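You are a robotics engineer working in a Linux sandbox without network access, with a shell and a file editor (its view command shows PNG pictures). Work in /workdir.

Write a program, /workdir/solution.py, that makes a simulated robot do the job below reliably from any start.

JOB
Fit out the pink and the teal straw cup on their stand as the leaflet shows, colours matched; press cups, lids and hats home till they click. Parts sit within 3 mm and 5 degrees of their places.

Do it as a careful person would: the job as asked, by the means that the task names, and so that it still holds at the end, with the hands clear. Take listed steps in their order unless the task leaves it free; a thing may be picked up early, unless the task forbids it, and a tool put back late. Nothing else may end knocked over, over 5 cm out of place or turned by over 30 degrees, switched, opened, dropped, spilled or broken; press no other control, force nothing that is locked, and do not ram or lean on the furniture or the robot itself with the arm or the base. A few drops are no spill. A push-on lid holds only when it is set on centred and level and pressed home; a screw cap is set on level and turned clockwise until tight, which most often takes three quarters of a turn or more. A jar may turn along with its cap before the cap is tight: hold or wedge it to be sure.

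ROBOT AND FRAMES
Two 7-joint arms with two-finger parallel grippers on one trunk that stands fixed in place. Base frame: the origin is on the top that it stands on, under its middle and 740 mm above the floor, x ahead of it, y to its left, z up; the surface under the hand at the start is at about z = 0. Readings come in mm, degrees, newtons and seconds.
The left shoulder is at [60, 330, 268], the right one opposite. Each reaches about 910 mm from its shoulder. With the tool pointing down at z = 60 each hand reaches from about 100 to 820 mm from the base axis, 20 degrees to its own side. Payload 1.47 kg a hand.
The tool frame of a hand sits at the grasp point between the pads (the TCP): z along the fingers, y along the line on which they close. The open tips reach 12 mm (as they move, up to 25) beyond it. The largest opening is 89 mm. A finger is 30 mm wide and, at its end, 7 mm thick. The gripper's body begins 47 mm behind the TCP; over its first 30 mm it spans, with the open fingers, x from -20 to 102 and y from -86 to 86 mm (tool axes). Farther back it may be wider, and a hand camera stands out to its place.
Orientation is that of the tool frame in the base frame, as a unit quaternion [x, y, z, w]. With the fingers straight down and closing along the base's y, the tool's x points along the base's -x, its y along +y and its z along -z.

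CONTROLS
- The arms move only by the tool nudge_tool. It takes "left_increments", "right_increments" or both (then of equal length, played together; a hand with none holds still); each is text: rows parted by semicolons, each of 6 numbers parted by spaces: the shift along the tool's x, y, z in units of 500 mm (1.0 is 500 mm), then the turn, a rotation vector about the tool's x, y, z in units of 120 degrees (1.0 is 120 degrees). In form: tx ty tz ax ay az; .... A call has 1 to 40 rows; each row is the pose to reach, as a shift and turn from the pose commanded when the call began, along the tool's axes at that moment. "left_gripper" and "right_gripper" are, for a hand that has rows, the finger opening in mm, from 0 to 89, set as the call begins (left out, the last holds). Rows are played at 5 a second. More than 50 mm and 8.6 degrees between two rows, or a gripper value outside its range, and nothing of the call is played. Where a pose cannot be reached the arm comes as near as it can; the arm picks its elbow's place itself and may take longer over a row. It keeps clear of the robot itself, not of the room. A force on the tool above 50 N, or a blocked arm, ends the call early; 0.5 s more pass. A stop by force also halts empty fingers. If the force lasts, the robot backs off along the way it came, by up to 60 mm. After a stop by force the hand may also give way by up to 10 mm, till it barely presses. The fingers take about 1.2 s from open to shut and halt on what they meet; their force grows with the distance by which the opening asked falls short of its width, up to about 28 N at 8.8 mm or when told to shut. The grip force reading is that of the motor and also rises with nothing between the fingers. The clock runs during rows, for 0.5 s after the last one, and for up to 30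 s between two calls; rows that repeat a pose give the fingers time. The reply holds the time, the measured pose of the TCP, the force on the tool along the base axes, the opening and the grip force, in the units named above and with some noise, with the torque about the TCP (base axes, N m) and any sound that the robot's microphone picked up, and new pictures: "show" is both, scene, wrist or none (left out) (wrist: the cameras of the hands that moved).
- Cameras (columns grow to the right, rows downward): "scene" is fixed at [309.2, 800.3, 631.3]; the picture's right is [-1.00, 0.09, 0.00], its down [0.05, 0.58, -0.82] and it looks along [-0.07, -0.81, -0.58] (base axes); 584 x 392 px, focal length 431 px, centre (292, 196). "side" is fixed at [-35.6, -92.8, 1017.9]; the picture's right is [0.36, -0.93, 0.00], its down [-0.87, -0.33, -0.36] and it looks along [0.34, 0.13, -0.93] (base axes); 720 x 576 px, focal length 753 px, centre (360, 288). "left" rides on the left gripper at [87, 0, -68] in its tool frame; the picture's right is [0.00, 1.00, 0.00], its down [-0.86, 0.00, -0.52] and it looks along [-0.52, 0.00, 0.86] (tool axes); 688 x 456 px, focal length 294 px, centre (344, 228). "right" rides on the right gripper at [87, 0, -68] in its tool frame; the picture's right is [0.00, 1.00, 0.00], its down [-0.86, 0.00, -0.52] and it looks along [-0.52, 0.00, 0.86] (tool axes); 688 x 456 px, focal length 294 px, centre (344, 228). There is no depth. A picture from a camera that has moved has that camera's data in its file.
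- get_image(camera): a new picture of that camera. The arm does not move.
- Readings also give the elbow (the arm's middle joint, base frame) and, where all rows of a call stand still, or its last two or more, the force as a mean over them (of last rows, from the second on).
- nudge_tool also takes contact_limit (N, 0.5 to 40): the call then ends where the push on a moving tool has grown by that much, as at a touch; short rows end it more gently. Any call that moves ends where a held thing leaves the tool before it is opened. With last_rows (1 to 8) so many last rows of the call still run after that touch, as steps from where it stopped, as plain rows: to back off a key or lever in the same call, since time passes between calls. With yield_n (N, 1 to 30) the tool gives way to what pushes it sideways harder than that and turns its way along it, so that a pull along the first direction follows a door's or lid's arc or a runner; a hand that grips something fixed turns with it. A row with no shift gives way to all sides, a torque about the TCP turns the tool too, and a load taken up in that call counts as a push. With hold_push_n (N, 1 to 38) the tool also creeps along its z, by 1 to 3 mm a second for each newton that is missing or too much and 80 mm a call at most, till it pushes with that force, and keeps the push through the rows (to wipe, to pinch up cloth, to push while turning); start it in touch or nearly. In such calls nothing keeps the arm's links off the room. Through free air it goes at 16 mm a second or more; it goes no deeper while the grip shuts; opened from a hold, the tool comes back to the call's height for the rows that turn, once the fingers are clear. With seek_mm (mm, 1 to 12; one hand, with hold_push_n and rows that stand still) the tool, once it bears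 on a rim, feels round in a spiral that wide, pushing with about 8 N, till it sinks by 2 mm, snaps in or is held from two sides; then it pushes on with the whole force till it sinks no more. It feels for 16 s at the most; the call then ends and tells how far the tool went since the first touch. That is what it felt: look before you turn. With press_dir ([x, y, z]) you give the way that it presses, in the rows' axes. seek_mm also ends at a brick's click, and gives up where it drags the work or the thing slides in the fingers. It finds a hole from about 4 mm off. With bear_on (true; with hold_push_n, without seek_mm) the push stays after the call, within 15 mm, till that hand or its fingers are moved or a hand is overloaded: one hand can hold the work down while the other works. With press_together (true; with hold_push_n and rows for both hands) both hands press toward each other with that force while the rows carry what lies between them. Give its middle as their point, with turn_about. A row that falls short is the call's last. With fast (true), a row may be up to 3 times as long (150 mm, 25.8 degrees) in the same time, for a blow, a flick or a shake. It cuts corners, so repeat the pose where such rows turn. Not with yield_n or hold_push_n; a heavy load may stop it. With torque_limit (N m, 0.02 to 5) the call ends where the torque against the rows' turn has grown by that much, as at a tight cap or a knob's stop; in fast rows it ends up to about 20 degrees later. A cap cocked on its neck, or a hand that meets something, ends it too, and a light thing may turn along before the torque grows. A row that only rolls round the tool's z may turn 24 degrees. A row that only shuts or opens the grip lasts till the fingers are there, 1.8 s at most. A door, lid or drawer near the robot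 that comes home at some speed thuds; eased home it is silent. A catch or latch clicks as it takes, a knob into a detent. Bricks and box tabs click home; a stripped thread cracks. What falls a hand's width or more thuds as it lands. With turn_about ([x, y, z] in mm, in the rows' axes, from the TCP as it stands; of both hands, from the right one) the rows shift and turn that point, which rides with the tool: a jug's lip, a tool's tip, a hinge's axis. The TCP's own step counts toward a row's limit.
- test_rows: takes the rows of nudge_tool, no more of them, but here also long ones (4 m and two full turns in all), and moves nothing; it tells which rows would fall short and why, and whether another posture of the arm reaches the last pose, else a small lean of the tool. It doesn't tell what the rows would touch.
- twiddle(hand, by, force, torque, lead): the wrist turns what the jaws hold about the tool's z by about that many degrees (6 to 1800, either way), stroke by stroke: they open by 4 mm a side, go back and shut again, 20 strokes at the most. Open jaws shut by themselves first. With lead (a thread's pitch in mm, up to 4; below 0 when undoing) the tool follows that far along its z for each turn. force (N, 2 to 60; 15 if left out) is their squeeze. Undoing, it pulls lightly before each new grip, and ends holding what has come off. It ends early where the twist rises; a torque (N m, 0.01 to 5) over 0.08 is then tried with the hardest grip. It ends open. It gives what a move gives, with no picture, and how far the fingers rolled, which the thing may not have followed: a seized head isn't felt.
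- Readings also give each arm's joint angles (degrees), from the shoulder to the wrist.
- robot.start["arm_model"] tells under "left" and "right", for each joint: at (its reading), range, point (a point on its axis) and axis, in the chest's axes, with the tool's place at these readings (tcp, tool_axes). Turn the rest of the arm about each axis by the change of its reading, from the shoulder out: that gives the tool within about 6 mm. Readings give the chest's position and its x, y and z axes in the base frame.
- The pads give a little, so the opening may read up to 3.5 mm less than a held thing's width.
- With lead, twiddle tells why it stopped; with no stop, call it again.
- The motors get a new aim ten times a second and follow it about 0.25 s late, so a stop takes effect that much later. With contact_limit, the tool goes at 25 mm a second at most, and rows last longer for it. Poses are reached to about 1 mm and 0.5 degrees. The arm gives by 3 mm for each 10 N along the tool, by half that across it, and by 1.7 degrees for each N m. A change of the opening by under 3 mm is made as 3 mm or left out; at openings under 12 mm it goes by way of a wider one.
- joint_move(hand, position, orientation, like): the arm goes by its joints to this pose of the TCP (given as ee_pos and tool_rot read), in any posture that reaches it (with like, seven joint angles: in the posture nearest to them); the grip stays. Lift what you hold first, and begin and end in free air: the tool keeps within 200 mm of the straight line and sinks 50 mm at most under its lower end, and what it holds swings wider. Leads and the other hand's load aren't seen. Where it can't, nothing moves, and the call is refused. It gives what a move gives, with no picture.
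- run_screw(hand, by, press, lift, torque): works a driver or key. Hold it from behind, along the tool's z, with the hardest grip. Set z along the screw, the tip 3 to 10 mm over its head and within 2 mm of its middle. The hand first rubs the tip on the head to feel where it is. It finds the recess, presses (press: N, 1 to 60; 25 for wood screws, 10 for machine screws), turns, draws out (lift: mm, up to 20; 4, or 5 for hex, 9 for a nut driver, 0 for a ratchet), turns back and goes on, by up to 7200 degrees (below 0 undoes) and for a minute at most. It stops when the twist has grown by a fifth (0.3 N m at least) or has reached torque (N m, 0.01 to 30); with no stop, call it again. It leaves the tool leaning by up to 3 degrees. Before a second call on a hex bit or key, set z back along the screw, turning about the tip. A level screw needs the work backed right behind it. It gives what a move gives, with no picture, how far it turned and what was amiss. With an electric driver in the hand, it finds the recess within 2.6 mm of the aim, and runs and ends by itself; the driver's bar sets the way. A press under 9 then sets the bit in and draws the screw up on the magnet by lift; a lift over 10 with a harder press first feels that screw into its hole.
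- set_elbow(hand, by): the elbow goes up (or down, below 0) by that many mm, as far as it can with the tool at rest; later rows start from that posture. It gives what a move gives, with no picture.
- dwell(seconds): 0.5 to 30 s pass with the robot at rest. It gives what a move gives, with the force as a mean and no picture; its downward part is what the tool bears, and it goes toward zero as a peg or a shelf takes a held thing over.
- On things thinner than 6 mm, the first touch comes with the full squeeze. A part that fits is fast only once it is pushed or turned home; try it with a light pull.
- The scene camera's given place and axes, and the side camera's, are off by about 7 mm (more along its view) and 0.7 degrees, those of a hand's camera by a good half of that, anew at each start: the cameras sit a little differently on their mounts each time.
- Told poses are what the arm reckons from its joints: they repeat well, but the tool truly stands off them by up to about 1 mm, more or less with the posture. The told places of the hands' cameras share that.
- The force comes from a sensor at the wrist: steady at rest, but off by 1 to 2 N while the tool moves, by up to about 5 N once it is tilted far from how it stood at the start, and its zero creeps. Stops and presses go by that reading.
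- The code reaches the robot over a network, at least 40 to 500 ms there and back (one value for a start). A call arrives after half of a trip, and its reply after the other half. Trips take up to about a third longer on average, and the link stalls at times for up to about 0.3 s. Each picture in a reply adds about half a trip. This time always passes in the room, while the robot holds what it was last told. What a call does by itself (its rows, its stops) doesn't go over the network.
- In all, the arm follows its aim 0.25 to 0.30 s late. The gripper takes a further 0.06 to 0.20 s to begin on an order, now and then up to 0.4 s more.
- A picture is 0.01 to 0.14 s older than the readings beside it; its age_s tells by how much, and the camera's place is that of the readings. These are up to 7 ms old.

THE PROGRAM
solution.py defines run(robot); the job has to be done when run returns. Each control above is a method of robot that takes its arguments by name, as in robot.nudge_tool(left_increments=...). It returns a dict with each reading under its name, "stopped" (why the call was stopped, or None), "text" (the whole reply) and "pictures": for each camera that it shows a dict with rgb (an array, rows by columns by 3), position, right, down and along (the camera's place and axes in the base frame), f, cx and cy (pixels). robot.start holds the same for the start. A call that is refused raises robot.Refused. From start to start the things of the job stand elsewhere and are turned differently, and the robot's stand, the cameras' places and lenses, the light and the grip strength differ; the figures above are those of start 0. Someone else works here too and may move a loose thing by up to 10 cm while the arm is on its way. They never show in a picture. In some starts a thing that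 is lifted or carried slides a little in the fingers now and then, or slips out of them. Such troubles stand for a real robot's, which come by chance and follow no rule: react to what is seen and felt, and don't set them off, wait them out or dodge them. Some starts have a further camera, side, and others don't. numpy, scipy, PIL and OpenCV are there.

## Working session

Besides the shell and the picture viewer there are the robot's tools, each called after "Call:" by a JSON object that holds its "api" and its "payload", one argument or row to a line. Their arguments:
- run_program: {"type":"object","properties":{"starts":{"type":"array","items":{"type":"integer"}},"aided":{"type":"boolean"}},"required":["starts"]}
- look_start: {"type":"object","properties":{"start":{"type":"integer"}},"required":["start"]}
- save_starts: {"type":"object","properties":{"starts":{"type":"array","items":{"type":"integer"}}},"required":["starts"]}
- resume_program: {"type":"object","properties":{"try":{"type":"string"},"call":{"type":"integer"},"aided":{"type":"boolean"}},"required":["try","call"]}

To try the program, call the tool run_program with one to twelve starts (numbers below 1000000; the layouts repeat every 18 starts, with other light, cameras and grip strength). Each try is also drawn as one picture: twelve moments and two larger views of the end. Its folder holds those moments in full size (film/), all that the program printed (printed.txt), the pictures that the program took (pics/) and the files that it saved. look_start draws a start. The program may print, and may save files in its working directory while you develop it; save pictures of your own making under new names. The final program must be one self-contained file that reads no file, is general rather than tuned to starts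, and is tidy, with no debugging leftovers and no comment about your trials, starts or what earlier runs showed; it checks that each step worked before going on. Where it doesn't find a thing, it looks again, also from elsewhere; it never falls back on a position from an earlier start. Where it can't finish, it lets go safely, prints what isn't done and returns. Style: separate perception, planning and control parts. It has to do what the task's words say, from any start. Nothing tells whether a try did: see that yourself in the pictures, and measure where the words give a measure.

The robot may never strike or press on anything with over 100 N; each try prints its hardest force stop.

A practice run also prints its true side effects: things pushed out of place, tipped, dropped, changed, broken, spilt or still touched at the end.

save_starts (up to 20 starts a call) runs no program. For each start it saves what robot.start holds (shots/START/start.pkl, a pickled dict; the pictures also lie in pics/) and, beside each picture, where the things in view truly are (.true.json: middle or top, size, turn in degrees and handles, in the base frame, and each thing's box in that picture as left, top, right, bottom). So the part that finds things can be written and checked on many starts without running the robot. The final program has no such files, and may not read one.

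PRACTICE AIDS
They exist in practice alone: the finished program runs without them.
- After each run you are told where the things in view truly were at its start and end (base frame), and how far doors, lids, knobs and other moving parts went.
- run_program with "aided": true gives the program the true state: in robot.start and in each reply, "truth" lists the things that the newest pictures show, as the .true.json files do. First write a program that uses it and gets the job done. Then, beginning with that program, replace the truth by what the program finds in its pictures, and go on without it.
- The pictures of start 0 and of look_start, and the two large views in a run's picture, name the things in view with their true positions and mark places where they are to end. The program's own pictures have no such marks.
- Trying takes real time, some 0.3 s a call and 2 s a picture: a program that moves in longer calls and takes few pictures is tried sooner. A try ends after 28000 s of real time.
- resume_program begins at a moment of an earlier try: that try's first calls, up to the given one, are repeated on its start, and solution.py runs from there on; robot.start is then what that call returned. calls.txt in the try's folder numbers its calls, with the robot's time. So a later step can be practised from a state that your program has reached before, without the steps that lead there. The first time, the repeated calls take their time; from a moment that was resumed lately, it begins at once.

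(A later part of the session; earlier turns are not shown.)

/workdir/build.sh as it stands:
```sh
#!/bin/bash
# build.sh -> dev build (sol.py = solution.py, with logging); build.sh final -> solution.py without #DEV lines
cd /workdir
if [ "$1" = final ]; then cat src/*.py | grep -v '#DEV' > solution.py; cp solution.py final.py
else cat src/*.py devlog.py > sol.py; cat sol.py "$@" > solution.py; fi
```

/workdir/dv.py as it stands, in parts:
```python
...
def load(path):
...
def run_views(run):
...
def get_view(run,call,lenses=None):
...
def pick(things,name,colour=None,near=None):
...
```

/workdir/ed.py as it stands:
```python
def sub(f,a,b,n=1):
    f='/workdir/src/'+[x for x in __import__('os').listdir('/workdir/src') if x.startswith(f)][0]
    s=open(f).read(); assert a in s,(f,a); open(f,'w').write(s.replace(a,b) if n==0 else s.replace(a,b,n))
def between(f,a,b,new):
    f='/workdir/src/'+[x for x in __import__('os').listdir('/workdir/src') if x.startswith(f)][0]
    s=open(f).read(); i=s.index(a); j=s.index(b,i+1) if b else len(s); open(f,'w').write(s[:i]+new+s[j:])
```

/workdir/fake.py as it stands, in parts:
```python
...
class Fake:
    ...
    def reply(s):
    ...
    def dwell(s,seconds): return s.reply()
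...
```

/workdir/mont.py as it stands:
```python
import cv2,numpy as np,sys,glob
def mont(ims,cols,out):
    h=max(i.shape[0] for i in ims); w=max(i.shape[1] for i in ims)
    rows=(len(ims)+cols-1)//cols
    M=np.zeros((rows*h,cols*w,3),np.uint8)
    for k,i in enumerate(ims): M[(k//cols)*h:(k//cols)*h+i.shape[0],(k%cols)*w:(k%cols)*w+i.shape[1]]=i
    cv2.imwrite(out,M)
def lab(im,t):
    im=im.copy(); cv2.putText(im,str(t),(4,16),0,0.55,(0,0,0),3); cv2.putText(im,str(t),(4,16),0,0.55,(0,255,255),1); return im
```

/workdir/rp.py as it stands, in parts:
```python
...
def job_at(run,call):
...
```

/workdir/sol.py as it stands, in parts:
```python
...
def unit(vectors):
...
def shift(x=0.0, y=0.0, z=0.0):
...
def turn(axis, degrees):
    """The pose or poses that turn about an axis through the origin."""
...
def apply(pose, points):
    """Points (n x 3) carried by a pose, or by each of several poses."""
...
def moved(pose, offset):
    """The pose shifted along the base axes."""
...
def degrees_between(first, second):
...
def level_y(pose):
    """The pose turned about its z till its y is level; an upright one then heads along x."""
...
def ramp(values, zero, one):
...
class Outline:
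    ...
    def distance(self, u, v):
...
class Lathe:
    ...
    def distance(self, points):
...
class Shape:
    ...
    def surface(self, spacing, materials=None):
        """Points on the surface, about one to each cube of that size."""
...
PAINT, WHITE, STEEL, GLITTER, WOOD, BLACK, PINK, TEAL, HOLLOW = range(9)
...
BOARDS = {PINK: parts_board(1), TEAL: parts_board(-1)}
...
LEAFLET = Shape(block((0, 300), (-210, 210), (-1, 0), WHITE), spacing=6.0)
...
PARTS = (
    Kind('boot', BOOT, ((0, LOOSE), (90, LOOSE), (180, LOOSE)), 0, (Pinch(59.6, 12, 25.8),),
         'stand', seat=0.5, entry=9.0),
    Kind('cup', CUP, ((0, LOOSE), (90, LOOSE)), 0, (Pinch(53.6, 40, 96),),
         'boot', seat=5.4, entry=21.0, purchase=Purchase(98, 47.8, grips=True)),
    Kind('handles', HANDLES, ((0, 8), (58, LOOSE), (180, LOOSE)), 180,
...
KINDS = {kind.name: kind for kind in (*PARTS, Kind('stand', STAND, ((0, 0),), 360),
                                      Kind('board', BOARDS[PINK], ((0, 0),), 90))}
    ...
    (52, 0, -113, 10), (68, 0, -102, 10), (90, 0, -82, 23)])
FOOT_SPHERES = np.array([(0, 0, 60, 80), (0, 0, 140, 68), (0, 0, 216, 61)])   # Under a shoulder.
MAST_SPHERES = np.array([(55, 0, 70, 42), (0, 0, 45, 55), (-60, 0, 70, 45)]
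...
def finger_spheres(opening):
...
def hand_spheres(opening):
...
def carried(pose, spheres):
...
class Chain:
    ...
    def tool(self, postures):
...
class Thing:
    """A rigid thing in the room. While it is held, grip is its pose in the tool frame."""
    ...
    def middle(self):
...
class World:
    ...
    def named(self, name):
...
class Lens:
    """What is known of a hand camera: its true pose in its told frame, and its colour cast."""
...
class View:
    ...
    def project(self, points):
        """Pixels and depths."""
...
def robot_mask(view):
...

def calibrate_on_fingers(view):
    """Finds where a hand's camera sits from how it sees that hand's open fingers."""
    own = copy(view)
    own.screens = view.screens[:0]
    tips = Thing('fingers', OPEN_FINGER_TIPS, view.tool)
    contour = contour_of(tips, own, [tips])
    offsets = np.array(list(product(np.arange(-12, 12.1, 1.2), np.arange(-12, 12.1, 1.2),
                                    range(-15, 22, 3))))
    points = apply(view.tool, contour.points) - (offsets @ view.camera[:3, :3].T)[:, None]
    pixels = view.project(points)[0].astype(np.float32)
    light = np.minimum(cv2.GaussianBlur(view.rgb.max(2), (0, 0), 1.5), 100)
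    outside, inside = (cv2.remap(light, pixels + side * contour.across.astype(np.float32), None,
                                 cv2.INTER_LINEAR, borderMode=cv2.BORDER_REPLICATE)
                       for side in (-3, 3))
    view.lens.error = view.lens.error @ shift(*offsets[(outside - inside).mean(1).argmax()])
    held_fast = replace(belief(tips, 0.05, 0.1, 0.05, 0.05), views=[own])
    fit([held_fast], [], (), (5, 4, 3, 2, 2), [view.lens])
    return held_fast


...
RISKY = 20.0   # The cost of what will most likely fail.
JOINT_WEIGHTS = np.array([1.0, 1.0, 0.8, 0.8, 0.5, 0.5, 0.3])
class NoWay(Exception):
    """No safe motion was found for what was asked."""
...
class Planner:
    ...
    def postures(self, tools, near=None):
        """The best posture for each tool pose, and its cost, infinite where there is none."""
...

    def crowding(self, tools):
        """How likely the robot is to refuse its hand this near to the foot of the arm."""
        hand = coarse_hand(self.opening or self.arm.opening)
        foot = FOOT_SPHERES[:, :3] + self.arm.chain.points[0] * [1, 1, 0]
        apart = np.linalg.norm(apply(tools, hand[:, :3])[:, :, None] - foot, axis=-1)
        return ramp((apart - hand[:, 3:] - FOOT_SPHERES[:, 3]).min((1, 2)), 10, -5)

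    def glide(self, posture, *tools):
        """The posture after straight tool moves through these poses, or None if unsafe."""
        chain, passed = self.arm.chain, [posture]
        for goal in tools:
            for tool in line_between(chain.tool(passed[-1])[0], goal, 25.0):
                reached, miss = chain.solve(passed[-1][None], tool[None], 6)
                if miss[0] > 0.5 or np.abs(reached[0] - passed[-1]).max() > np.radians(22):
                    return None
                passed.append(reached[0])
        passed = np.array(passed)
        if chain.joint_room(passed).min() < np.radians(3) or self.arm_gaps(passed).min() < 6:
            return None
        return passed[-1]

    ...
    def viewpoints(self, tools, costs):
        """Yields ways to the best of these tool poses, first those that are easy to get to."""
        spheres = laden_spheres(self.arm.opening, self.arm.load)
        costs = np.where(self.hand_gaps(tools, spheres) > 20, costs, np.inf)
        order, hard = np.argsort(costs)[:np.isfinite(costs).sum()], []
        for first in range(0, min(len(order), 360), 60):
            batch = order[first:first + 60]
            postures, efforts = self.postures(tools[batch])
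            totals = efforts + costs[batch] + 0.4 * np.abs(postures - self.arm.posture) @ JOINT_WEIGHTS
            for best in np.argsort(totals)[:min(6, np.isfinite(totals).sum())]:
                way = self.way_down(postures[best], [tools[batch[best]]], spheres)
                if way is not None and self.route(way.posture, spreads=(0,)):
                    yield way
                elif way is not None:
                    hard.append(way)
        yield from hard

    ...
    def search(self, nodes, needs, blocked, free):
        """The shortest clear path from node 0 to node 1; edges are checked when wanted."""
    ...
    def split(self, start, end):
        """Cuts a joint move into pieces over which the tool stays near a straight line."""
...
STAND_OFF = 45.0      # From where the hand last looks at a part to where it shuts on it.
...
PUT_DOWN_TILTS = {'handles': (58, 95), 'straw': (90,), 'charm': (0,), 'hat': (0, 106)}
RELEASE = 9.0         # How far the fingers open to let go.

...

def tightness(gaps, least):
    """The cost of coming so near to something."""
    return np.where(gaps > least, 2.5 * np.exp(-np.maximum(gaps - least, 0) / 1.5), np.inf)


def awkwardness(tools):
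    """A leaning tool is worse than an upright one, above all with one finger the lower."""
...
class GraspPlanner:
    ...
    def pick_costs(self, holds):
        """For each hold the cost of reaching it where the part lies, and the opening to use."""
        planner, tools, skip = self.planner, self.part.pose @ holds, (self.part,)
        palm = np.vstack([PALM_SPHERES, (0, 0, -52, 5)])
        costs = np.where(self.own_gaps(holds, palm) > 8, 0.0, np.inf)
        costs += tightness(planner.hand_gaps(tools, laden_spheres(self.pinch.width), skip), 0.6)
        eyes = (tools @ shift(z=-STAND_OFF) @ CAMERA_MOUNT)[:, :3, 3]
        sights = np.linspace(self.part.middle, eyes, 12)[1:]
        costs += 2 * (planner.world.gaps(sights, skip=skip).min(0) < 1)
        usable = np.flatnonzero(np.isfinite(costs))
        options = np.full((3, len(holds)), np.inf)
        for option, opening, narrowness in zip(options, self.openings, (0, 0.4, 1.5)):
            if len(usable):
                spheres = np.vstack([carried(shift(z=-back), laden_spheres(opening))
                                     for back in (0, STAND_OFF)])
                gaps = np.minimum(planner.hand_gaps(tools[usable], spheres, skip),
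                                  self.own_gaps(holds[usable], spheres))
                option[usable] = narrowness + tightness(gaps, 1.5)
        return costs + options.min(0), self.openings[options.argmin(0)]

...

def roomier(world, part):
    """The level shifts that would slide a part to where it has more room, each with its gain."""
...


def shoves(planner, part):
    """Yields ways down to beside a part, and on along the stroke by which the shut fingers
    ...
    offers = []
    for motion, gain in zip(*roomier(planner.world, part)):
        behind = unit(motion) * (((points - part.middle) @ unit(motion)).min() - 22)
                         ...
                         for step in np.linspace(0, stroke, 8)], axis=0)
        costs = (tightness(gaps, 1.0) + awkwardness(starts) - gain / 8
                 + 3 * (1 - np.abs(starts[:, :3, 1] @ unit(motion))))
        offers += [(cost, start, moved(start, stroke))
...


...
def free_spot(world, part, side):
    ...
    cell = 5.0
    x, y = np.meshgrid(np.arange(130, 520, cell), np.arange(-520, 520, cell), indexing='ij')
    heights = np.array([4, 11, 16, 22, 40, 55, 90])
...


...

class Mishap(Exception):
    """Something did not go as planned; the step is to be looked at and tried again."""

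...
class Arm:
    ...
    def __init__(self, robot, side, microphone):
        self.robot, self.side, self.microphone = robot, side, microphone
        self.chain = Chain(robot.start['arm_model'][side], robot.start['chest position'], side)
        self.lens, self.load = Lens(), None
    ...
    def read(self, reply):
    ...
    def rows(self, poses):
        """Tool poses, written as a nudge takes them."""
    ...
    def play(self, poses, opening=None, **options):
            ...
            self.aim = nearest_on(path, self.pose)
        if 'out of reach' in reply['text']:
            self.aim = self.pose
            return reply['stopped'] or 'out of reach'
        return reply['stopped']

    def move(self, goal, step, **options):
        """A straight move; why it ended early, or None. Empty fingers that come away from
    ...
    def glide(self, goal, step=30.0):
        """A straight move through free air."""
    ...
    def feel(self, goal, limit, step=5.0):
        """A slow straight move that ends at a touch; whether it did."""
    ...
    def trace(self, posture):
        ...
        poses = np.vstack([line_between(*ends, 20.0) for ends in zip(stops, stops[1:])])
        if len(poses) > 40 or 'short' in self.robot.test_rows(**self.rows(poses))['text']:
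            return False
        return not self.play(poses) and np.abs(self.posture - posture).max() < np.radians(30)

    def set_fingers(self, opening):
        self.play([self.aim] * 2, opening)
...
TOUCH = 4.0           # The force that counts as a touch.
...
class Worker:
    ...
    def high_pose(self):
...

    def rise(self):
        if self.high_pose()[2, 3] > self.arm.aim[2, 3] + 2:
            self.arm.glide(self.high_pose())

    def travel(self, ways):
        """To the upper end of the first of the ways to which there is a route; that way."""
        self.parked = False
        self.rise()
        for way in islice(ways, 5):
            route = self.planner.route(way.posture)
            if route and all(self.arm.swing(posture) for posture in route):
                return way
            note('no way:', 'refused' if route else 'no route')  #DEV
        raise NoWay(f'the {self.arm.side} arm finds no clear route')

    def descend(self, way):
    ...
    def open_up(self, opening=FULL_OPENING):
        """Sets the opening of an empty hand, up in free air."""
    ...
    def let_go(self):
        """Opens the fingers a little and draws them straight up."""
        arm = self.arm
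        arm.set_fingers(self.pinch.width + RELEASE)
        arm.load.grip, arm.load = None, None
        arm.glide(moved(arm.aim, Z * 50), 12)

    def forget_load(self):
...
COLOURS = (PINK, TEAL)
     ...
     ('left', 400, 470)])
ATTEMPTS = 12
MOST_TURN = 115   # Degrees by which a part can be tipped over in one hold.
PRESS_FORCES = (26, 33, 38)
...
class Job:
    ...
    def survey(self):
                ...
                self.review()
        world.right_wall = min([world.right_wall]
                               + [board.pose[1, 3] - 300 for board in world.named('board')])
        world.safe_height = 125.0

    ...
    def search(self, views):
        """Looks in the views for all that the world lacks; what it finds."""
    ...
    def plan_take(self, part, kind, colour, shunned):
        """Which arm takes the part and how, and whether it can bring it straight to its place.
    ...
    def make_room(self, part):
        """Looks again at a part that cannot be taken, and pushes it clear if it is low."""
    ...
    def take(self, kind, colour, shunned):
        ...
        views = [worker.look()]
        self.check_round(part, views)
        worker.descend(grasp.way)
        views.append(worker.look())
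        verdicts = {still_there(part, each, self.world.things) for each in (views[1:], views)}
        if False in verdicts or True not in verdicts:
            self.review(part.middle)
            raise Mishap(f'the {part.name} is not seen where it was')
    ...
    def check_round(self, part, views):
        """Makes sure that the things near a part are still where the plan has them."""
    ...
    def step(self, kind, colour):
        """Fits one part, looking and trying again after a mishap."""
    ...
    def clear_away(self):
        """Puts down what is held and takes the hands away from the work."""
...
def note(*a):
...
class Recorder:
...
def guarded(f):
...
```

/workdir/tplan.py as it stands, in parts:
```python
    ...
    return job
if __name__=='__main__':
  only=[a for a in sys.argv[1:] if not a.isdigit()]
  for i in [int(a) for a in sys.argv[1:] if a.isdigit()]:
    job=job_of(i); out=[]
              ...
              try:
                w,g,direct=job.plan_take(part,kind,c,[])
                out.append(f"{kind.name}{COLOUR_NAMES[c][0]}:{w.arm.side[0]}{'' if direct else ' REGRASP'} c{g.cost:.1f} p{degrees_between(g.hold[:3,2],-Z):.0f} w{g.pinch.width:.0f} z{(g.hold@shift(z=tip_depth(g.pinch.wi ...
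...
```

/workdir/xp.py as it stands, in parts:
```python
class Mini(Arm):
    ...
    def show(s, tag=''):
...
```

```bash
cd /workdir; python3 - <<'E'
from ed import *
sub('45','''def calibrate_on_fingers(view):''','''def find_right_wall(views):
    """The y of the line along which the table meets the wall, or None if it does not show."""
    ys, steps = np.arange(-760.0, -460.0, 2), []
    points = np.stack(np.broadcast_arrays(np.arange(120.0, 480.0, 4)[:, None], ys, 0.0), -1)
    for view in views:
        image = np.where(robot_mask(view), np.nan, np.log(view.rgb.mean(2) + 10))
        light = cv2.remap(image, view.project(points)[0].astype(np.float32), None,
                          cv2.INTER_LINEAR, borderValue=np.nan)
        steps.append(light[:, 4:] - light[:, :-4])
    steps = np.ma.masked_invalid(np.vstack(steps))
    strengths = np.abs(np.ma.median(steps, 0).filled(0)) * (steps.count(0) > 60)
    return ys[strengths.argmax() + 2] if strengths.max() > 0.15 else None


def calibrate_on_fingers(view):''')
sub('80','''        world.right_wall = min([world.right_wall]
                               + [board.pose[1, 3] - 300 for board in world.named('board')])
''','''        wall = find_right_wall(views)
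        note('wall', wall, world.right_wall)  #DEV
        if wall is not None:
            world.right_wall = min(world.right_wall, wall + WALL_MARGIN)
''')
sub('80','''ATTEMPTS = 12
''','''WALL_MARGIN = 25.0
ATTEMPTS = 12
''')
sub('50','''            totals = efforts + costs[batch] + 0.4 * np.abs(postures - self.arm.posture) @ JOINT_WEIGHTS
''','''            folded_up = ramp(np.degrees(postures[:, 3]), 160, 175)
            totals = (efforts + costs[batch] + RISKY * folded_up
                      + 0.4 * np.abs(postures - self.arm.posture) @ JOINT_WEIGHTS)
''')
sub('60','''        if len(poses) > 40 or 'short' in self.robot.test_rows(**self.rows(poses))['text']:
            return False
''','''        if len(poses) > 40 or not self.can_follow(poses):
            return False
''')
sub('60','''    def set_fingers(self, opening):''','''    def can_follow(self, poses):
        """Whether the robot reckons that it can lead the tool straight through these poses."""
        return 'short' not in self.robot.test_rows(**self.rows(poses))['text']

    def set_fingers(self, opening):''')
sub('70','''    def rise(self):
        if self.high_pose()[2, 3] > self.arm.aim[2, 3] + 2:
            self.arm.glide(self.high_pose())
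''','''    def rise(self):
        """Straight up to the travelling height. Where the robot will not pass so near to
        itself, the hand first moves out from the foot of its arm."""
        arm = self.arm
        for _ in range(4):
            if self.high_pose()[2, 3] < arm.aim[2, 3] + 2:
                return
            stopped = arm.move(self.high_pose(), 30.0)
            if stopped == OUT_OF_REACH:
                arm.feel(moved(arm.aim, 15 * unit(self.planner.from_foot(arm.aim[:3, 3]))), TOUCH)
            elif stopped:
                break
        raise Mishap(f'the {arm.side} arm cannot rise')
''')
sub('60','''        if 'out of reach' in reply['text']:
            self.aim = self.pose
            return reply['stopped'] or 'out of reach'
''','''        if OUT_OF_REACH in reply['text']:
            self.aim = self.pose
            return reply['stopped'] or OUT_OF_REACH
''')
sub('60','''class Mishap(Exception):''','''OUT_OF_REACH = 'out of reach'


class Mishap(Exception):''')
sub('50','''    def crowding(self, tools):''','''    def from_foot(self, points):
        """The level offsets of points from the foot of the arm."""
        return (points - self.arm.chain.points[0]) * [1, 1, 0]

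    def crowding(self, tools):''')
sub('70','''        """Opens the fingers a little and draws them straight up."""
        arm = self.arm
        arm.set_fingers(self.pinch.width + RELEASE)
        arm.load.grip, arm.load = None, None
        arm.glide(moved(arm.aim, Z * 50), 12)
''','''        """Opens the fingers a little and draws them up; first back, if they would hook the part."""
        arm, part = self.arm, self.arm.load
        arm.set_fingers(self.pinch.width + RELEASE)
        part.grip, arm.load = None, None
        if hooks(arm.pose, arm.opening, part):
            note('hooks', part)  #DEV
            arm.glide(arm.aim @ shift(z=-STAND_OFF), 12)
        arm.glide(moved(arm.aim, Z * 50), 12)
''')
sub('55','''def tightness(gaps, least):''','''def hooks(tool, opening, part):
    """Whether fingers that rise straight up from this pose would catch on a part."""
    spheres = finger_spheres(opening)
    centres = apply(np.linspace(tool, moved(tool, Z * 60), 16), spheres[:, :3])
    gaps = np.array([(part.distance(each) - spheres[:, 3]).min() for each in centres])
    return gaps.min() < min(gaps[0], 0) - 2


def tightness(gaps, least):''')
between('55','def roomier(world, part):','def shoves(planner, part):','''def roomier(planner, part):
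    """The level shifts that would slide a part to where it has more room, each with its gain."""
    world, points = planner.world, apply(part.pose, part.shape.surface(6.0)) + Z * 1.5
    across = level_y(part.pose)[:3, 1]
    ways = unit(turn(Z, np.arange(0, 360, 15))[:, :3, :3] @ (across * [1, 1, 0]))
    shifts = np.vstack([ways * length for length in (35, 65, 95)])
    passed = np.linspace(0, shifts, 10, axis=1)[:, :, None] + points
    gaps, ends = world.gaps(passed, skip=(part,)).min(2), passed[:, (0, -1)]
    room = sum(world.gaps(ends + Z * rise, skip=(part,)).mean(2) for rise in (25, 90))
    room += np.minimum(np.linalg.norm(planner.from_foot(ends), axis=-1).mean(2), 170)
    gains = room[:, 1] - room[:, 0]
    usable = ((gaps.min(1) > np.minimum(gaps[:, 0], 0) - 0.5) & (gains > 4)
              & (part.middle[0] + shifts[:, 0] > NEAREST_SPOT))
    return shifts[usable], gains[usable]


''')
sub('55','roomier(planner.world, part)','roomier(planner, part)')
sub('55','''        costs = (tightness(gaps, 1.0) + awkwardness(starts) - gain / 8
                 + 3 * (1 - np.abs(starts[:, :3, 1] @ unit(motion))))''','''        costs = (tightness(gaps, 1.0) + awkwardness(starts) + RISKY * planner.crowding(starts)
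                 + 3 * (1 - np.abs(starts[:, :3, 1] @ unit(motion))) - gain / 8)''')
sub('55','np.arange(130, 520, cell)','np.arange(NEAREST_SPOT, 520, cell)')
sub('55','''RELEASE = 9.0 ''','''NEAREST_SPOT = 130.0  # The least x at which a part may be left.
RELEASE = 9.0 ''')
sub('80','''        self.check_round(part, views)
        worker.descend(grasp.way)
''','''        self.check_round(part, views)
        if not worker.arm.can_follow([grasp.way.tool, planned @ grasp.hold]):
            self.make_room(part)
            raise NoWay(f'the {part.name} is out of reach')
        worker.descend(grasp.way)
''')
E
./build.sh; cat > t211.py <<'E'
from rp import *
M.note=lambda *a:0
job=job_at('030_start211',849); w=job.left; a=w.arm; part=pick(job.world.things,'hat',TEAL); print(part.middle)
w.open_up(0); t0=time.time()
for way in islice(shoves(w.planner,part),4):
    end=a.chain.tool(way.last_posture)[0]; print((end-way.tool)[:3,3].round(), way.tool[:3,3].round(), way.tool[:3,2].round(2), way.tool[:3,1].round(2), w.planner.crowding(way.tool[None]), np.degrees(way.last_posture).round(), time.time()-t0)
v,th=get_view('030_start212',342); p=pick(th,'handles',PINK); print(hooks(v.tool,17.4,p))
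for run in ('023_start126','030_start213'):
    print(find_right_wall([get_view(run,c)[0] for c in list(run_views(run)[1])[:8]]))
# hooks on ordinary holds
n=0
for run in ('023_start126','023_start133','030_start213','030_start210','030_start214'):
    d,R=run_views(run)
    for c,r in R.items():
        for nme,col,pose,g in r['things']:
            if g is not None and np.abs(r['tool']@g-pose).max()<1e-6:
                k=KINDS[nme]; t=Thing(nme,k.shape,pose,col); n+=1
                if hooks(r['tool'],k.pinches[0].width+RELEASE,t): print(run,c,nme,degrees_between(r['tool'][:3,2],-Z).round(),degrees_between(pose[:3,2],Z).round())
print(n)
E
python3 t211.py
```

```text
[137.64028657 380.9893068    7.87816302]
[ 48. -96.   0.] [123. 418.  31.] [-0.32 -0.56 -0.77] [ 0.87 -0.5   0.  ] [0.21556489] [ -4. -15. -30. 174.  13.  56.  18.] 1.0477452278137207
[ 34. -69.   0.] [125. 416.  31.] [-0.56 -0.32 -0.77] [ 0.5  -0.87  0.  ] [0.28063764] [  7. -10. -30. 169.   1.  59.   8.] 1.0857651233673096
[ 71. -80.  -0.] [114. 413.  31.] [-0.32 -0.56 -0.77] [ 0.87 -0.5   0.  ] [0.74237287] [ -3. -11. -30. 170.  15.  56.  16.] 1.1783499717712402
True
-550.0
-498.0
030_start214 408 handles 45.0 0.0
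030_start214 413 handles 45.0 0.0
161
```

```bash
cd /workdir; head -40 x4.py; cat xdrop.py; grep -n "" runs/030_start211/calls.txt | sed -n 812,826p; grep -c REFUSED runs/030_start211/dev.txt
```

```text
def run(robot):
    job = Job(robot); w = job.right; a = w.arm; rng = np.random.default_rng(1); out = []
    job.world.safe_height = 0
    for opening in (31, 89):
        a.set_fingers(opening)
        for k in range(14):
            for _ in range(200):
                az = rng.uniform(-20, 70); lean = rng.uniform(0, 65); side = rng.uniform(-60, 60); roll = rng.uniform(-180, 180)
                frame = shift(60, -330) @ turn(Z, az)
                R = turn(Z, side) @ turn(Y, lean) @ turn(Z, -side) @ turn(Y, 180) @ turn(Z, roll)
                T = frame @ shift(300, 0, 300) @ R
                q, c = w.planner.postures(np.array([T, frame @ shift(150, 0, 60) @ R]))
                if np.isfinite(c).all():
                    q0 = w.planner.glide(q[1], frame @ shift(260, 0, 60) @ R, T)
                    if q0 is not None: break
            try:
                for p in w.planner.route(q0): a.swing(p)
            except Exception as e: continue
            for z in (25, 50, 90, 140, 200):
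              for dr in (-25, 0, 25):
                poses = [frame @ shift(r, 0, z) @ R @ turn(Z, dr) for r in [260, *np.arange(230, 74, -4)][:40]]
                t = robot.test_rows(**a.rows(poses))['text']
                out.append((opening, np.array(poses), t))
            pickle.dump(out, open('probe.pkl', 'wb'))


# ---- practice only: opens the fingers at a chosen moment of a carry, to exercise the recovery
_plan = {'todo': None}
_travel, _lower = Worker.travel, Worker.lower
def _drop(w):
    note('PRACTICE DROP', w.arm.load)
    w.arm.robot.nudge_tool(**w.arm.rows([w.arm.aim] * 2), **{f'{w.arm.side}_gripper': min(w.pinch.width + 12, 89)})
    w.arm.robot.nudge_tool(**w.arm.rows([w.arm.aim] * 3), **{f'{w.arm.side}_gripper': max(w.pinch.width - 10, 0)})
    w.arm.wait()
    raise Mishap('slipped out (practice)')
def _due(w, when):
    load = w.arm.load
    if load is None: return False
    if _plan['todo'] is None:
        seed = int(abs(w.arm.robot.start['pictures']['left']['rgb'].sum())) % 100000
        r = np.random.default_rng(seed)
        _plan['todo'] = {(k.name, c): (r.choice(['mid'] * 8 + ['high', 'hover']), r.random()) for k in PARTS for c in COLOURS if r.random() < _RATE.get(k.name, 0.3)}
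    t = _plan['todo'].get(_plan['step'])
    if t and t[0] == when:
        del _plan['todo'][_plan['step']]; _plan['share'] = t[1]; return True
    return False
_RATE = {'boot': 0.25, 'cup': 0.25, 'handles': 0.3, 'lid': 0.35, 'straw': 0.45, 'charm': 0.5, 'hat': 0.5}
_step = Job.step
def _s(self, kind, colour):
    _plan['step'] = (kind.name, colour)
    if colour in _plan.setdefault('dead', []): return
    try: _step(self, kind, colour)
    except Unfinished as e:
        print('FAILED', kind.name, colour, e); note('FAILED', kind.name, colour, e); _plan['dead'].append(colour)
        if self.holder(): raise
        for t in self.missing():
            if t[0] == kind.name and t in WANTED: WANTED.remove(t)
Job.step = _s
def _t(self, ways):
    if _due(self, 'mid'):
        self.rise(); way = next(iter(ways)); route = self.planner.route(way.posture)
        stops = [self.arm.posture] + list(route); u = (0.1 + 0.88 * _plan['share']) * len(route); k = int(u)
        for q in route[:k]: self.arm.swing(q)
        self.arm.swing(stops[k] + (u - k) * (stops[k + 1] - stops[k])); self.parked = False
        _drop(self)
    way = _travel(self, ways)
    if _due(self, 'high'): _drop(self)
    return way
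def _l(self, goal, entry):
    if _due(self, 'hover'): _drop(self)
    return _lower(self, goal, entry)
Worker.travel, Worker.lower = _t, _l
812:812 1528.6 s dwell
813:813 1528.7 s get_image
814:814 1529.9 s dwell
815:815 1530.1 s get_image
816:816 1535.7 s joint_move
817:817 1543.2 s nudge_tool
818:818 1545.9 s joint_move
819:819 1547.0 s dwell
820:820 1547.1 s get_image
821:821 1548.7 s nudge_tool
822:822 1549.8 s dwell
823:823 1550.0 s get_image
824:824 1552.0 s nudge_tool
825:825 1553.9 s nudge_tool
826:826 1557.8 s joint_move
3
```

```bash
cd /workdir; cat > mkres.py <<'E'
"""mkres.py RUN DEVCALL [N steps]: writes xres.py, which carries on from that moment; prints the call for resume_program"""
from rp import *
import sys,base64
run,call=sys.argv[1],int(sys.argv[2]); nsteps=int(sys.argv[3]) if len(sys.argv)>3 else 99
d,R=run_views(run); job=job_at(run,call); lay=int(d.split('start')[-1])%18
st=pickle.load(open(f'shots/{lay}/start.pkl','rb'))
lens={r['side']:(r['error'],r['gains']) for c,r in R.items() if c<=call}
S=dict(model=st['arm_model'],chest=st['chest position'],lens=lens,wall=job.world.right_wall,things=[(t.name,t.colour,t.pose,t.grip) for t in job.world.things],
  stacks={c:{n:job.world.things.index(t) for n,t in s.items()} for c,s in job.stacks.items()},n=nsteps,call=call)
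open('xres.py','w').write(f'''
def run(robot):
    import base64
    S = pickle.loads(base64.b64decode({base64.b64encode(pickle.dumps(S))!r}))
    robot = Recorder(robot); robot.start = {{**robot.dwell(seconds=0.5), 'arm_model': S['model'], 'chest position': S['chest']}}
    job = Job(robot); W = job.world; W.safe_height = 125; W.right_wall = S['wall']
    W.things = [Thing(n, BOARDS[c] if n == 'board' else LEAFLET if n == 'leaflet' else KINDS[n].shape, p, c, g) for n, c, p, g in S['things']]
    job.stacks = {{c: {{n: W.things[i] for n, i in s.items()}} for c, s in S['stacks'].items()}}; job.stand = W.named('stand')[0]
    for side, w in job.workers.items():
        w.arm.lens = Lens(*S['lens'][side])
        for t in W.things:
            if t.grip is not None and np.linalg.norm((w.arm.pose @ t.grip - t.pose)[:3, 3]) < 60:
                w.arm.load = t; w.pinch = min(KINDS[t.name].pinches, key=lambda p: abs(p.width - w.arm.width)); w.arm.opening = max(w.pinch.width - 10, 0)
    def work():
        for kind, c in [(k, c) for k, c in product(PARTS, COLOURS) if k.name not in job.stacks[c]][:S['n']]: job.step(kind, c)
        job.clear_away()
    guarded(work)
''')
ref=sum(1 for l in open(d+'/dev.txt') if 'REFUSED' in l and int(l.split()[0][1:])<=call)
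print('resume at',call-ref,{c:list(s) for c,s in job.stacks.items()})
E
python3 mkres.py 030_start211 826; ./build.sh xres.py
```

```text
resume at 823 {6: ['stand', 'boot', 'cup', 'handles', 'lid', 'straw', 'charm', 'hat'], 7: ['stand', 'boot', 'cup', 'handles', 'lid', 'straw', 'charm']}
```

Call:
{"api": "resume_program", "payload": {
  "try": "030_start211",
  "call": 823,
  "aided": true
}}

```text
start 211: the program ran to its end; ended at 2451 s after 308 calls; force stops 0; side effects: none; picture: runs/032_start211/film.png
truly, at the start (base frame, mm): white cup stand middle [300.0, -4.0, 13.0], turned 176.0 degrees; pink cup boot middle [224.0, -174.0, 21.0], turned -122.0 degrees; pink handle ring middle [418.0, -227.0, 40.0], turned -98.0 degrees; pink straw middle [404.0, -367.0, 91.0], turned -98.0 degrees; snowflake charm middle [238.0, -253.0, 21.0], turned -98.0 degrees; teal cup boot middle [259.0, 198.0, 21.0], turned -86.0 degrees; teal handle ring middle [427.0, 234.0, 40.0], turned -86.0 degrees; teal straw middle [423.0, 374.0, 91.0], turned -86.0 degrees; snowflake charm middle [250.0, 273.0, 21.0], turned -86.0 degrees; pink glitter cup middle [301.0, -327.0, 35.0], turned -36.0 degrees; pink cup lid middle [327.0, -235.0, 17.0], turned -98.0 degrees; pink straw hat middle [228.0, -327.0, 22.0], turned -98.0 degrees; teal glitter cup middle [340.0, 353.0, 66.0], turned -86.0 degrees; teal cup lid middle [336.0, 248.0, 17.0], turned -86.0 degrees; teal straw hat middle [205.0, 353.0, 14.0], turned 79.0 degrees; pink parts board middle [327.0, -265.0, 32.0], turned -98.0 degrees
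truly, at the end (base frame, mm): white cup stand middle [300.0, -4.0, 13.0], turned 176.0 degrees; pink cup boot middle [368.0, -8.0, 29.0], turned -143.0 degrees; pink handle ring middle [368.0, -8.0, 99.0], turned -5.0 degrees; pink straw middle [368.0, -8.0, 113.0], turned -129.0 degrees; snowflake charm middle [367.0, -8.0, 149.0], turned -65.0 degrees; teal cup boot middle [232.0, 2.0, 29.0], turned -123.0 degrees; teal handle ring middle [232.0, 2.0, 100.0], turned 175.0 degrees; teal straw middle [233.0, 2.0, 113.0], turned -147.0 degrees; snowflake charm middle [233.0, 3.0, 149.0], turned -125.0 degrees; pink glitter cup middle [368.0, -8.0, 77.0], turned 56.0 degrees; pink cup lid middle [368.0, -8.0, 136.0], turned -95.0 degrees; pink straw hat middle [365.0, -9.0, 199.0], turned 67.0 degrees; teal glitter cup middle [232.0, 2.0, 78.0], turned -145.0 degrees; teal cup lid middle [232.0, 2.0, 136.0], turned -152.0 degrees; teal straw hat middle [148.0, 367.0, 7.0], turned 80.0 degrees; teal parts board middle [339.0, 278.0, 32.0], turned -86.0 degrees
EXC Unfinished(Mishap('the left arm was stopped: out of reach'))
```

```bash
cd /workdir/runs/032_start211; grep -vE "still <(stand|hatp)" dev.txt | cut -c1-200 | head -70; python3 - <<'E'
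import pickle
last={}
for r in pickle.load(open('views.pkl','rb')):
    for t in r['truth'] or []:
        if 'hat' in t['name']:
            s=(t['centre'],t['tilt'],t['yaw'])
            if last.get(t['name'])!=s: print(r['call'],t['name'],s)
            last[t['name']]=s
E
```

```text
#2 === GRASP <hatt [204.4, 352.7, 14.1] t62.3 h-0>  cost 5.1 w19 open37 lean 32/30 grip [9.5, -0.0, 24.7] cpu 7
#6 still <hatt [204.4, 352.7, 14.1] t62.3 h-0> <hatt [203.1, 352.1, 14.0] t62.6 h-1> [0.02/76]
#24 still <hatt [204.4, 352.7, 14.1] t62.3 h-0> <hatt [199.5, 352.8, 14.1] t62.3 h-0> [0.01/161]
#24 search [('hat', 7)] <hatt [137.7, 381.2, 7.7] t108.7 h85>
#24 TROUBLE Mishap('the hat is not where it was')
#24 === GRASP <hatt [137.7, 381.2, 7.7] t108.7 h176> REGRASP cost 36.7 w20.42095449929724 open38 lean 30/80 grip [0.1, -1.3, 22.1] cpu 107
#28 still <hatt [137.7, 381.2, 7.7] t108.7 h176> <hatt [136.8, 380.4, 7.1] t108.6 h175> [0.75/92]
#47 still <hatt [136.8, 380.4, 7.1] t108.6 h175> <hatt [137.7, 381.0, 7.1] t109.1 h177> [0.72/157]
#47 search []
#49 shove <hatt [137.7, 381.0, 7.1] t109.1 h177> [48.53, -95.36, -0.0] 40.00000000000001
#74 search [('hat', 7)] <hatt [148.2, 367.6, 7.9] t109.7 h74>
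#74 TROUBLE NoWay('the hat is out of reach')
#74 === GRASP <hatt [148.2, 367.6, 7.9] t109.7 h165> REGRASP cost 39.3 w19.831836834299395 open38 lean 30/81 grip [1.5, -0.8, 22.0] cpu 213
#78 still <hatt [148.2, 367.6, 7.9] t109.7 h165> <hatt [147.5, 367.2, 7.3] t109.3 h165> [0.74/88]
#97 still <hatt [147.5, 367.2, 7.3] t109.3 h165> <hatt [148.0, 367.6, 7.2] t109.4 h166> [0.67/143]
#97 search []
#99 shove <hatt [148.0, 367.6, 7.2] t109.4 h166> [54.18, -92.27, 0.0] 39.99999999999999
#100 TROUBLE Mishap('the left arm was stopped: out of reach')
#119 still <hatt [148.0, 367.6, 7.2] t109.4 h165> <hatt [147.9, 367.8, 6.8] t109.6 h165> [0.72/155]
#119 search []
#121 shove <hatt [147.9, 367.8, 6.8] t109.6 h165> [53.84, -92.47, -0.0] 39.999999999999986
#122 TROUBLE Mishap('the left arm was stopped: out of reach')
#141 still <hatt [147.9, 367.8, 6.8] t109.6 h165> <hatt [148.3, 367.3, 7.2] t108.9 h165> [0.68/150]
#141 search []
#143 shove <hatt [148.3, 367.3, 7.2] t108.9 h165> [52.22, -93.39, 0.0] 40.00000000000001
#144 TROUBLE Mishap('the left arm was stopped: out of reach')
#144 === GRASP <hatt [148.3, 367.3, 7.2] t108.9 h164> REGRASP cost 44.7 w20.0284313126279 open38 lean 30/80 grip [0.3, -1.0, 21.9] cpu 499
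#149 still <hatt [148.3, 367.3, 7.2] t108.9 h164> <hatt [147.5, 367.0, 6.8] t108.8 h165> [0.69/87]
#168 still <hatt [147.5, 367.0, 6.8] t108.8 h165> <hatt [147.9, 367.1, 6.9] t109.5 h167> [0.70/160]
#168 search []
#170 shove <hatt [147.9, 367.1, 6.9] t109.5 h167> [55.56, -91.44, 0.0] 40.00000000000001
#171 TROUBLE Mishap('the left arm was stopped: out of reach')
#190 still <hatt [147.9, 367.1, 6.9] t109.5 h166> <hatt [148.4, 366.9, 7.6] t108.3 h166> [0.66/143]
#190 search []
#192 shove <hatt [148.4, 366.9, 7.6] t108.3 h166> [55.41, -91.54, -0.0] 40.00000000000001
#193 TROUBLE Mishap('the left arm was stopped: out of reach')
#212 still <hatt [148.4, 366.9, 7.6] t108.3 h166> <hatt [148.1, 366.8, 7.3] t109.4 h166> [0.63/157]
#212 search []
#214 shove <hatt [148.1, 366.8, 7.3] t109.4 h166> [55.66, -91.38, 0.0] 39.99999999999999
#215 TROUBLE Mishap('the left arm was stopped: out of reach')
#234 still <hatt [148.1, 366.8, 7.3] t109.4 h166> <hatt [147.9, 366.8, 7.6] t109.1 h166> [0.70/141]
#234 search []
#236 shove <hatt [147.9, 366.8, 7.6] t109.1 h166> [53.96, -92.4, -0.0] 39.99999999999999
#237 TROUBLE Mishap('the left arm was stopped: out of reach')
#256 still <hatt [147.9, 366.8, 7.6] t109.1 h165> <hatt [148.1, 366.8, 7.3] t110.0 h165> [0.66/152]
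#256 search []
#258 shove <hatt [148.1, 366.8, 7.3] t110.0 h165> [53.96, -92.4, -0.0] 40.00000000000002
#259 TROUBLE Mishap('the left arm was stopped: out of reach')
#278 still <hatt [148.1, 366.8, 7.3] t110.0 h165> <hatt [148.1, 367.1, 7.5] t109.3 h165> [0.65/147]
#278 search []
#280 shove <hatt [148.1, 367.1, 7.5] t109.3 h165> [53.66, -92.57, -0.0] 40.00000000000003
#281 TROUBLE Mishap('the left arm was stopped: out of reach')
#281 === GRASP <hatt [148.1, 367.1, 7.5] t109.3 h165> REGRASP cost 47.3 w19.871594951447207 open38 lean 30/80 grip [1.3, -0.8, 21.9] cpu 1071
#286 still <hatt [148.1, 367.1, 7.5] t109.3 h165> <hatt [147.6, 367.1, 7.1] t109.0 h165> [0.75/82]
#305 still <hatt [147.6, 367.1, 7.1] t109.0 h165> <hatt [147.7, 367.1, 7.2] t109.9 h165> [0.70/156]
#305 search []
#307 shove <hatt [147.7, 367.1, 7.2] t109.9 h165> [53.2, -92.84, 0.0] 40.00000000000002
#308 TROUBLE Mishap('the left arm was stopped: out of reach')
#308 Traceback (most recent call last):
  File "solution.py", line 2980, in guarded
    try: f()
         ~^^
  File "solution.py", line 2999, in work
    for kind, c in [(k, c) for k, c in product(PARTS, COLOURS) if k.name not in job.stacks[c]][:S['n']]: job.step(kind, c)
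                                                                                                         ~~~~~~~~^^^^^^^^^
  File "solution.py", line 2893, in step
    raise Unfinished(reason)
<run_path>.Unfinished: the left arm was stopped: out of reach

#308 END cpu 1076
6 pink straw hat ([365.0, -9.0, 199.0], 2, 67.0)
6 teal straw hat ([137.0, 381.0, 7.0], 106, 91.0)
60 teal straw hat ([148.0, 367.0, 7.0], 106, 80.0)
```

```bash
cd /workdir/runs/032_start211; grep -E '^#(29|4[89]|5[0-6]|79|9[89]|10[0-3]) ' replies.txt | cut -c1-520
```

```text
#29 test_rows {'left_increments': '2 rows to [53.8, 0.0, 138.2, -0.0, 0.0, -0.0]'}  ["left hand would fall short: row 2 (row 2: the arm would meet the robot's body; short by 42.0 mm and 0.0 degrees; no clear posture reaches the last pose from here)"]
#48 nudge_tool {'left_increments': '2 rows to [0.0, 0.0, 0.0, 0.0, 0.0, 0.0]', 'left_gripper': 0.0} 1666.1 [430.4, 459.4, 274.7] [-0.5, 1.1, -0.9] [-0.15, 0.02, 0.14] 0.0 22.5  ["left joints allow a turn about the tool's z of: [330.0, -20.0]"]
#49 joint_move {'hand': 'left'} 1670.6 [122.4, 417.6, 177.5] [-0.7, 1.1, -1.6] [-0.31, 0.01, 0.17] 0.0 22.0 [-25.8, -39.3, -30.5, 157.4, -8.3, 97.6, 18.5]  []
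#50 nudge_tool {'left_increments': '5 rows to [78.7, 0.0, 93.8, -0.0, -0.0, 0.0]'} 1672.3 [122.9, 417.4, 56.0] [-0.7, 1.3, -1.3] [-0.29, 0.0, 0.17] 0.0 22.3  ["left joints allow a turn about the tool's z of: [250.0, -170.0]"]
#51 nudge_tool {'left_increments': '5 rows to [16.1, -0.0, 19.2, 0.0, 0.0, -0.0]', 'contact_limit': 4.0} 1673.9 [122.8, 417.5, 30.4] [-0.8, 1.2, -1.4] [-0.3, 0.0, 0.18] 0.0 22.7  ["left joints allow a turn about the tool's z of: [230.0, -170.0]"]
#52 nudge_tool {'left_increments': '22 rows to [-44.7, 89.7, 37.5, 0.0, 0.0, -0.0]', 'contact_limit': 4.0} 1676.0 [136.2, 390.6, 29.9] [-0.7, 1.6, -1.3] [-0.34, -0.01, 0.19] 0.0 22.5  ["left hand out of reach, approached as far as the arm can: row 7 (row 7: the arm would meet the robot's body; short by 4.0 mm and 0.0 degrees)", "left joints allow a turn about the tool's z of: [20.0, 0.0]"]
#53 nudge_tool {'left_increments': '1 rows to [2.5, -5.0, -2.1, -0.0, 0.0, 0.0]'} 1676.8 [133.5, 396.0, 29.8] [-0.2, 1.0, -1.5] [-0.28, 0.05, 0.12] 0.0 22.2  ["left joints allow a turn about the tool's z of: [160.0, -140.0]"]
#54 nudge_tool {'left_increments': '5 rows to [-95.1, 0.3, -113.3, 0.0, -0.0, -0.0]'} 1677.7 [133.6, 395.8, 33.2] [-0.3, 1.3, -1.7] [-0.33, 0.06, 0.14] 0.0 22.5  ["left hand out of reach, approached as far as the arm can: row 1 (row 1: the arm would meet the robot's body; short by 27.0 mm and 0.0 degrees)", "left joints allow a turn about the tool's z of: [20.0, 0.0]"]
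#55 nudge_tool {'left_increments': '4 rows to [10.9, 4.7, -9.2, -0.0, 0.0, 0.0]', 'contact_limit': 4.0} 1679.2 [145.0, 406.5, 33.0] [-0.3, 1.5, -1.5] [-0.33, 0.05, 0.15] 0.0 22.4  ["left joints allow a turn about the tool's z of: [240.0, -170.0]"]
#56 nudge_tool {'left_increments': '5 rows to [-93.0, 0.3, -110.7, 0.0, -0.0, -0.0]'} 1680.8 [145.3, 405.5, 177.4] [-0.7, 1.3, -1.2] [-0.3, -0.01, 0.16] 0.0 22.5  ["left joints allow a turn about the tool's z of: [270.0, -180.0]"]
#79 test_rows {'left_increments': '2 rows to [53.3, 0.0, 137.4, 0.0, -0.0, 0.0]'}  ["left hand would fall short: row 1, 2 (row 1: the arm would meet the robot's body; short by 31.0 mm and 0.0 degrees; no clear posture reaches the last pose from here)"]
#98 nudge_tool {'left_increments': '2 rows to [0.0, 0.0, 0.0, 0.0, 0.0, 0.0]', 'left_gripper': 0.0} 1780.7 [430.1, 459.1, 274.4] [-0.9, 1.3, -0.7] [-0.19, -0.04, 0.14] 0.0 22.8  ["left joints allow a turn about the tool's z of: [330.0, -20.0]"]
#99 joint_move {'hand': 'left'} 1786.1 [131.2, 403.9, 177.7] [-0.2, 1.5, -1.8] [-0.37, 0.08, 0.15] 0.0 22.8 [-23.4, -41.0, -30.0, 158.5, -6.4, 97.5, 21.5]  []
#100 nudge_tool {'left_increments': '5 rows to [78.7, 0.0, 93.8, -0.0, -0.0, 0.0]'} 1787.6 [130.9, 404.5, 101.6] [-0.4, 1.2, -1.3] [-0.29, 0.03, 0.15] 0.0 22.9  ["left hand out of reach, approached as far as the arm can: row 4 (row 4: the arm would meet the robot's body; short by 21.0 mm and 0.0 degrees)", "left joints allow a turn about the tool's z of: [0.0, -170.0]"]
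#101 nudge_tool {'left_increments': '3 rows to [-49.2, 0.1, -58.2, -0.0, -0.0, 0.0]'} 1818.8 [130.6, 404.6, 177.2] [-0.2, 1.3, -1.7] [-0.33, 0.07, 0.13] 0.0 22.2  ["left joints allow a turn about the tool's z of: [160.0, -170.0]"]
#102 nudge_tool {'left_increments': '2 rows to [0.0, 0.0, 0.0, 0.0, 0.0, 0.0]', 'left_gripper': 89.0} 1821.5 [130.9, 404.2, 177.0] [-0.6, 1.3, -1.7] [-0.34, 0.03, 0.17] 88.8 0.2  ["left joints allow a turn about the tool's z of: [50.0, -20.0]"]
#103 joint_move {'hand': 'left'} 1825.7 [394.6, 364.3, 275.7] [-0.8, 1.4, -1.5] [-0.32, -0.02, 0.16] 88.8 0.0 [12.1, -7.7, -30.0, 117.3, 15.9, 95.5, -138.5]  []
```

```bash
cd /workdir; cat > tfoot2.py <<'E'
from dv import *
import re
from scipy.optimize import minimize
foot=np.array([60,330,0.]); rows=[]
for o,az,z,lean,roll,P,t in pickle.load(open('runs/031_start211/foot.pkl','rb')):
    m=re.search(r'\(row (\d+): (.*?); short by ([\d.]+) mm',t)
    if not m or int(m[1])==1 or 'body' not in m[2] or lean==0: continue
    k=int(m[1])-1; T=moved(P[k],unit((P[k,:3,3]-foot)*[1,1,0])*float(m[3])); rows.append((o,moved(T,-foot)))
def gaps(F,model): return np.array([(np.linalg.norm(S[:,None,:3]-F[:,:3],axis=-1)-S[:,3:]-F[:,3]).min() for S in model])
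for name,fn in (('fine',hand_spheres),('coarse',coarse_hand)):
    model=[carried(T,fn(o)) for o,T in rows]
    f=lambda p: np.c_[np.zeros((3,2)),p.reshape(3,2)]
    r=minimize(lambda p:np.mean(gaps(f(p),model)**2),[60,82,140,70,216,61],method='Nelder-Mead',options=dict(maxiter=1500))
    g=gaps(f(r.x),model); print(name,r.x.round(),g.std().round(1),g.min().round(),g.max().round())
E
python3 tfoot2.py; ls runs/*/probe.pkl
```

```text
fine [ 60.  84. 164.  66. 174.  72.] 3.0 -7.0 9.0
coarse [ 56.  77. 136.  66. 234.  68.] 4.4 -9.0 10.0
runs/017_start108/probe.pkl
runs/017_start115/probe.pkl
runs/022_start128/probe.pkl
```

```bash
cd /workdir; python3 - <<'E'
s=open('tplan.py').read()
s=s.replace("w,g,direct=job.plan_take(part,kind,c,[])","plan=job.plan_take(part,kind,c,[])\n                if plan is None: raise NoWay()\n                w,g,direct=plan")
s=s.replace("if __name__=='__main__':\n","if __name__=='__main__':\n  M.note=lambda *a:0\n")
open('tplan.py','w').write(s)
E
./build.sh; (python3 tplan.py hat charm 0 2 5 7 8 13 14 16 17 > o0.txt &) ; sleep 3; python3 - <<'E'
from ed import *
sub('25','np.array([(0, 0, 60, 80), (0, 0, 140, 68), (0, 0, 216, 61)])','np.array([(0, 0, 60, 84), (0, 0, 150, 72), (0, 0, 216, 63)])')
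between('50','    def crowding(self, tools):','    def glide(self','''    def crowding(self, tools, opening=None):
        """How likely the robot is to refuse its hand this near to the foot of the arm."""
        hand = hand_spheres(opening or self.opening or self.arm.opening)
        foot = FOOT_SPHERES[:, :3] + self.arm.chain.points[0] * [1, 1, 0]
        apart = np.linalg.norm(apply(tools, hand[:, :3])[:, :, None] - foot, axis=-1)
        return ramp((apart - hand[:, 3:] - FOOT_SPHERES[:, 3]).min((1, 2)), 9, -6)

''')
sub('55','''                option[usable] = narrowness + tightness(gaps, 1.5)
''','''                option[usable] = (narrowness + tightness(gaps, 1.5)
                                  + 8 * planner.crowding(tools[usable], opening))
''')
sub('55','''        costs = (tightness(gaps, 1.0) + awkwardness(starts) + RISKY * planner.crowding(starts)
                 + 3 * (1 - np.abs(starts[:, :3, 1] @ unit(motion))) - gain / 8)''','''        crowding = np.max([planner.crowding(moved(starts, step))
                           for step in (Z * 45, 0 * Z, stroke / 4, stroke / 2)], axis=0)
        costs = (tightness(gaps, 1.0) + awkwardness(starts) + RISKY * crowding
                 + 3 * (1 - np.abs(starts[:, :3, 1] @ unit(motion))) - gain / 8)''')
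E
./build.sh; python3 tplan.py hat charm 0 2 5 7 8 13 14 16 17 > o1.txt; sleep 20; cat o0.txt; echo; cat o1.txt
```

```text
0 charmp:r c8.1 p22 w38 z-1  4s | charmt:l c10.1 p22 w38 z-1  19s | hatp:r c11.4 p75 w19 z-8  9s | hatt:l c6.7 p60 w19 z-8  9s
2 charmp:r c7.7 p15 w38 z-1  5s | charmt:l c7.9 p15 w38 z-1  4s | hatp:r REGRASP c9.5 p135 w19 z14  42s | hatt:l c9.0 p60 w19 z-8  9s
5 charmp:r c5.9 p15 w38 z-1  4s | charmt:l c7.1 p15 w38 z-1  3s | hatp:r c13.7 p105 w19 z-4  8s | hatt:l c8.5 p75 w19 z-1  5s
7 charmp:r c7.4 p15 w38 z-1  4s | charmt:l c10.3 p22 w38 z-1  17s | hatp:r c7.0 p75 w19 z-9  8s | hatt:l c12.7 p45 w19 z-5  8s
8 charmp:r c9.3 p22 w38 z-1  16s | charmt:l c6.4 p15 w38 z-1  3s | hatp:r c8.1 p45 w19 z-9  9s | hatt:l c7.0 p45 w19 z-10  10s
13 charmp:r c6.6 p15 w38 z-1  4s | charmt:l c6.6 p15 w38 z-1  3s | hatp:r c10.3 p22 w19 z6  6s | hatt:l c6.0 p30 w19 z-6  10s
14 charmp:r c11.3 p30 w42 z4  20s | charmt:l c7.7 p15 w38 z-1  4s | hatp:r REGRASP c9.7 p111 w29 z17  18s | hatt:l c12.0 p22 w19 z6  6s
16 charmp:r c6.8 p15 w38 z-1  4s | charmt:l c7.6 p15 w38 z-1  3s | hatp:r c11.2 p22 w19 z6  6s | hatt:l c7.7 p45 w19 z-9  8s
17 charmp:r c5.6 p8 w38 z-2  4s | charmt:l c9.0 p22 w38 z-1  15s | hatp:r c7.0 p75 w19 z-9  8s | hatt:l c9.7 p45 w19 z-9  9s

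0 charmp:r c8.1 p22 w38 z-1  4s | charmt:l c10.1 p22 w38 z-1  20s | hatp:r c11.4 p75 w19 z-8  9s | hatt:l c6.7 p60 w19 z-8  9s
2 charmp:r c7.7 p15 w38 z-1  4s | charmt:l c7.9 p15 w38 z-1  4s | hatp:r REGRASP c9.5 p135 w19 z14  39s | hatt:l c9.0 p60 w19 z-8  8s
5 charmp:r c5.9 p15 w38 z-1  3s | charmt:l c7.1 p15 w38 z-1  3s | hatp:r c13.7 p105 w19 z-4  8s | hatt:l c8.5 p75 w19 z-1  5s
7 charmp:r c7.4 p15 w38 z-1  4s | charmt:l c10.3 p22 w38 z-1  17s | hatp:r c7.0 p75 w19 z-9  8s | hatt:l c12.7 p45 w19 z-5  7s
8 charmp:r c9.3 p22 w38 z-1  16s | charmt:l c6.4 p15 w38 z-1  3s | hatp:r c8.1 p45 w19 z-9  9s | hatt:l c7.0 p45 w19 z-10  9s
13 charmp:r c6.6 p15 w38 z-1  4s | charmt:l c6.6 p15 w38 z-1  4s | hatp:r c10.3 p22 w19 z6  6s | hatt:l c6.0 p30 w19 z-6  10s
14 charmp:r c11.3 p30 w42 z4  20s | charmt:l c7.7 p15 w38 z-1  4s | hatp:r REGRASP c9.7 p111 w29 z17  19s | hatt:l c12.0 p22 w19 z6  6s
16 charmp:r c6.8 p15 w38 z-1  4s | charmt:l c7.6 p15 w38 z-1  3s | hatp:r c11.2 p22 w19 z6  6s | hatt:l c7.7 p45 w19 z-9  8s
17 charmp:r c5.6 p8 w38 z-2  4s | charmt:l c9.0 p22 w38 z-1  15s | hatp:r c7.0 p75 w19 z-9  8s | hatt:l c9.7 p45 w19 z-9  8s
```

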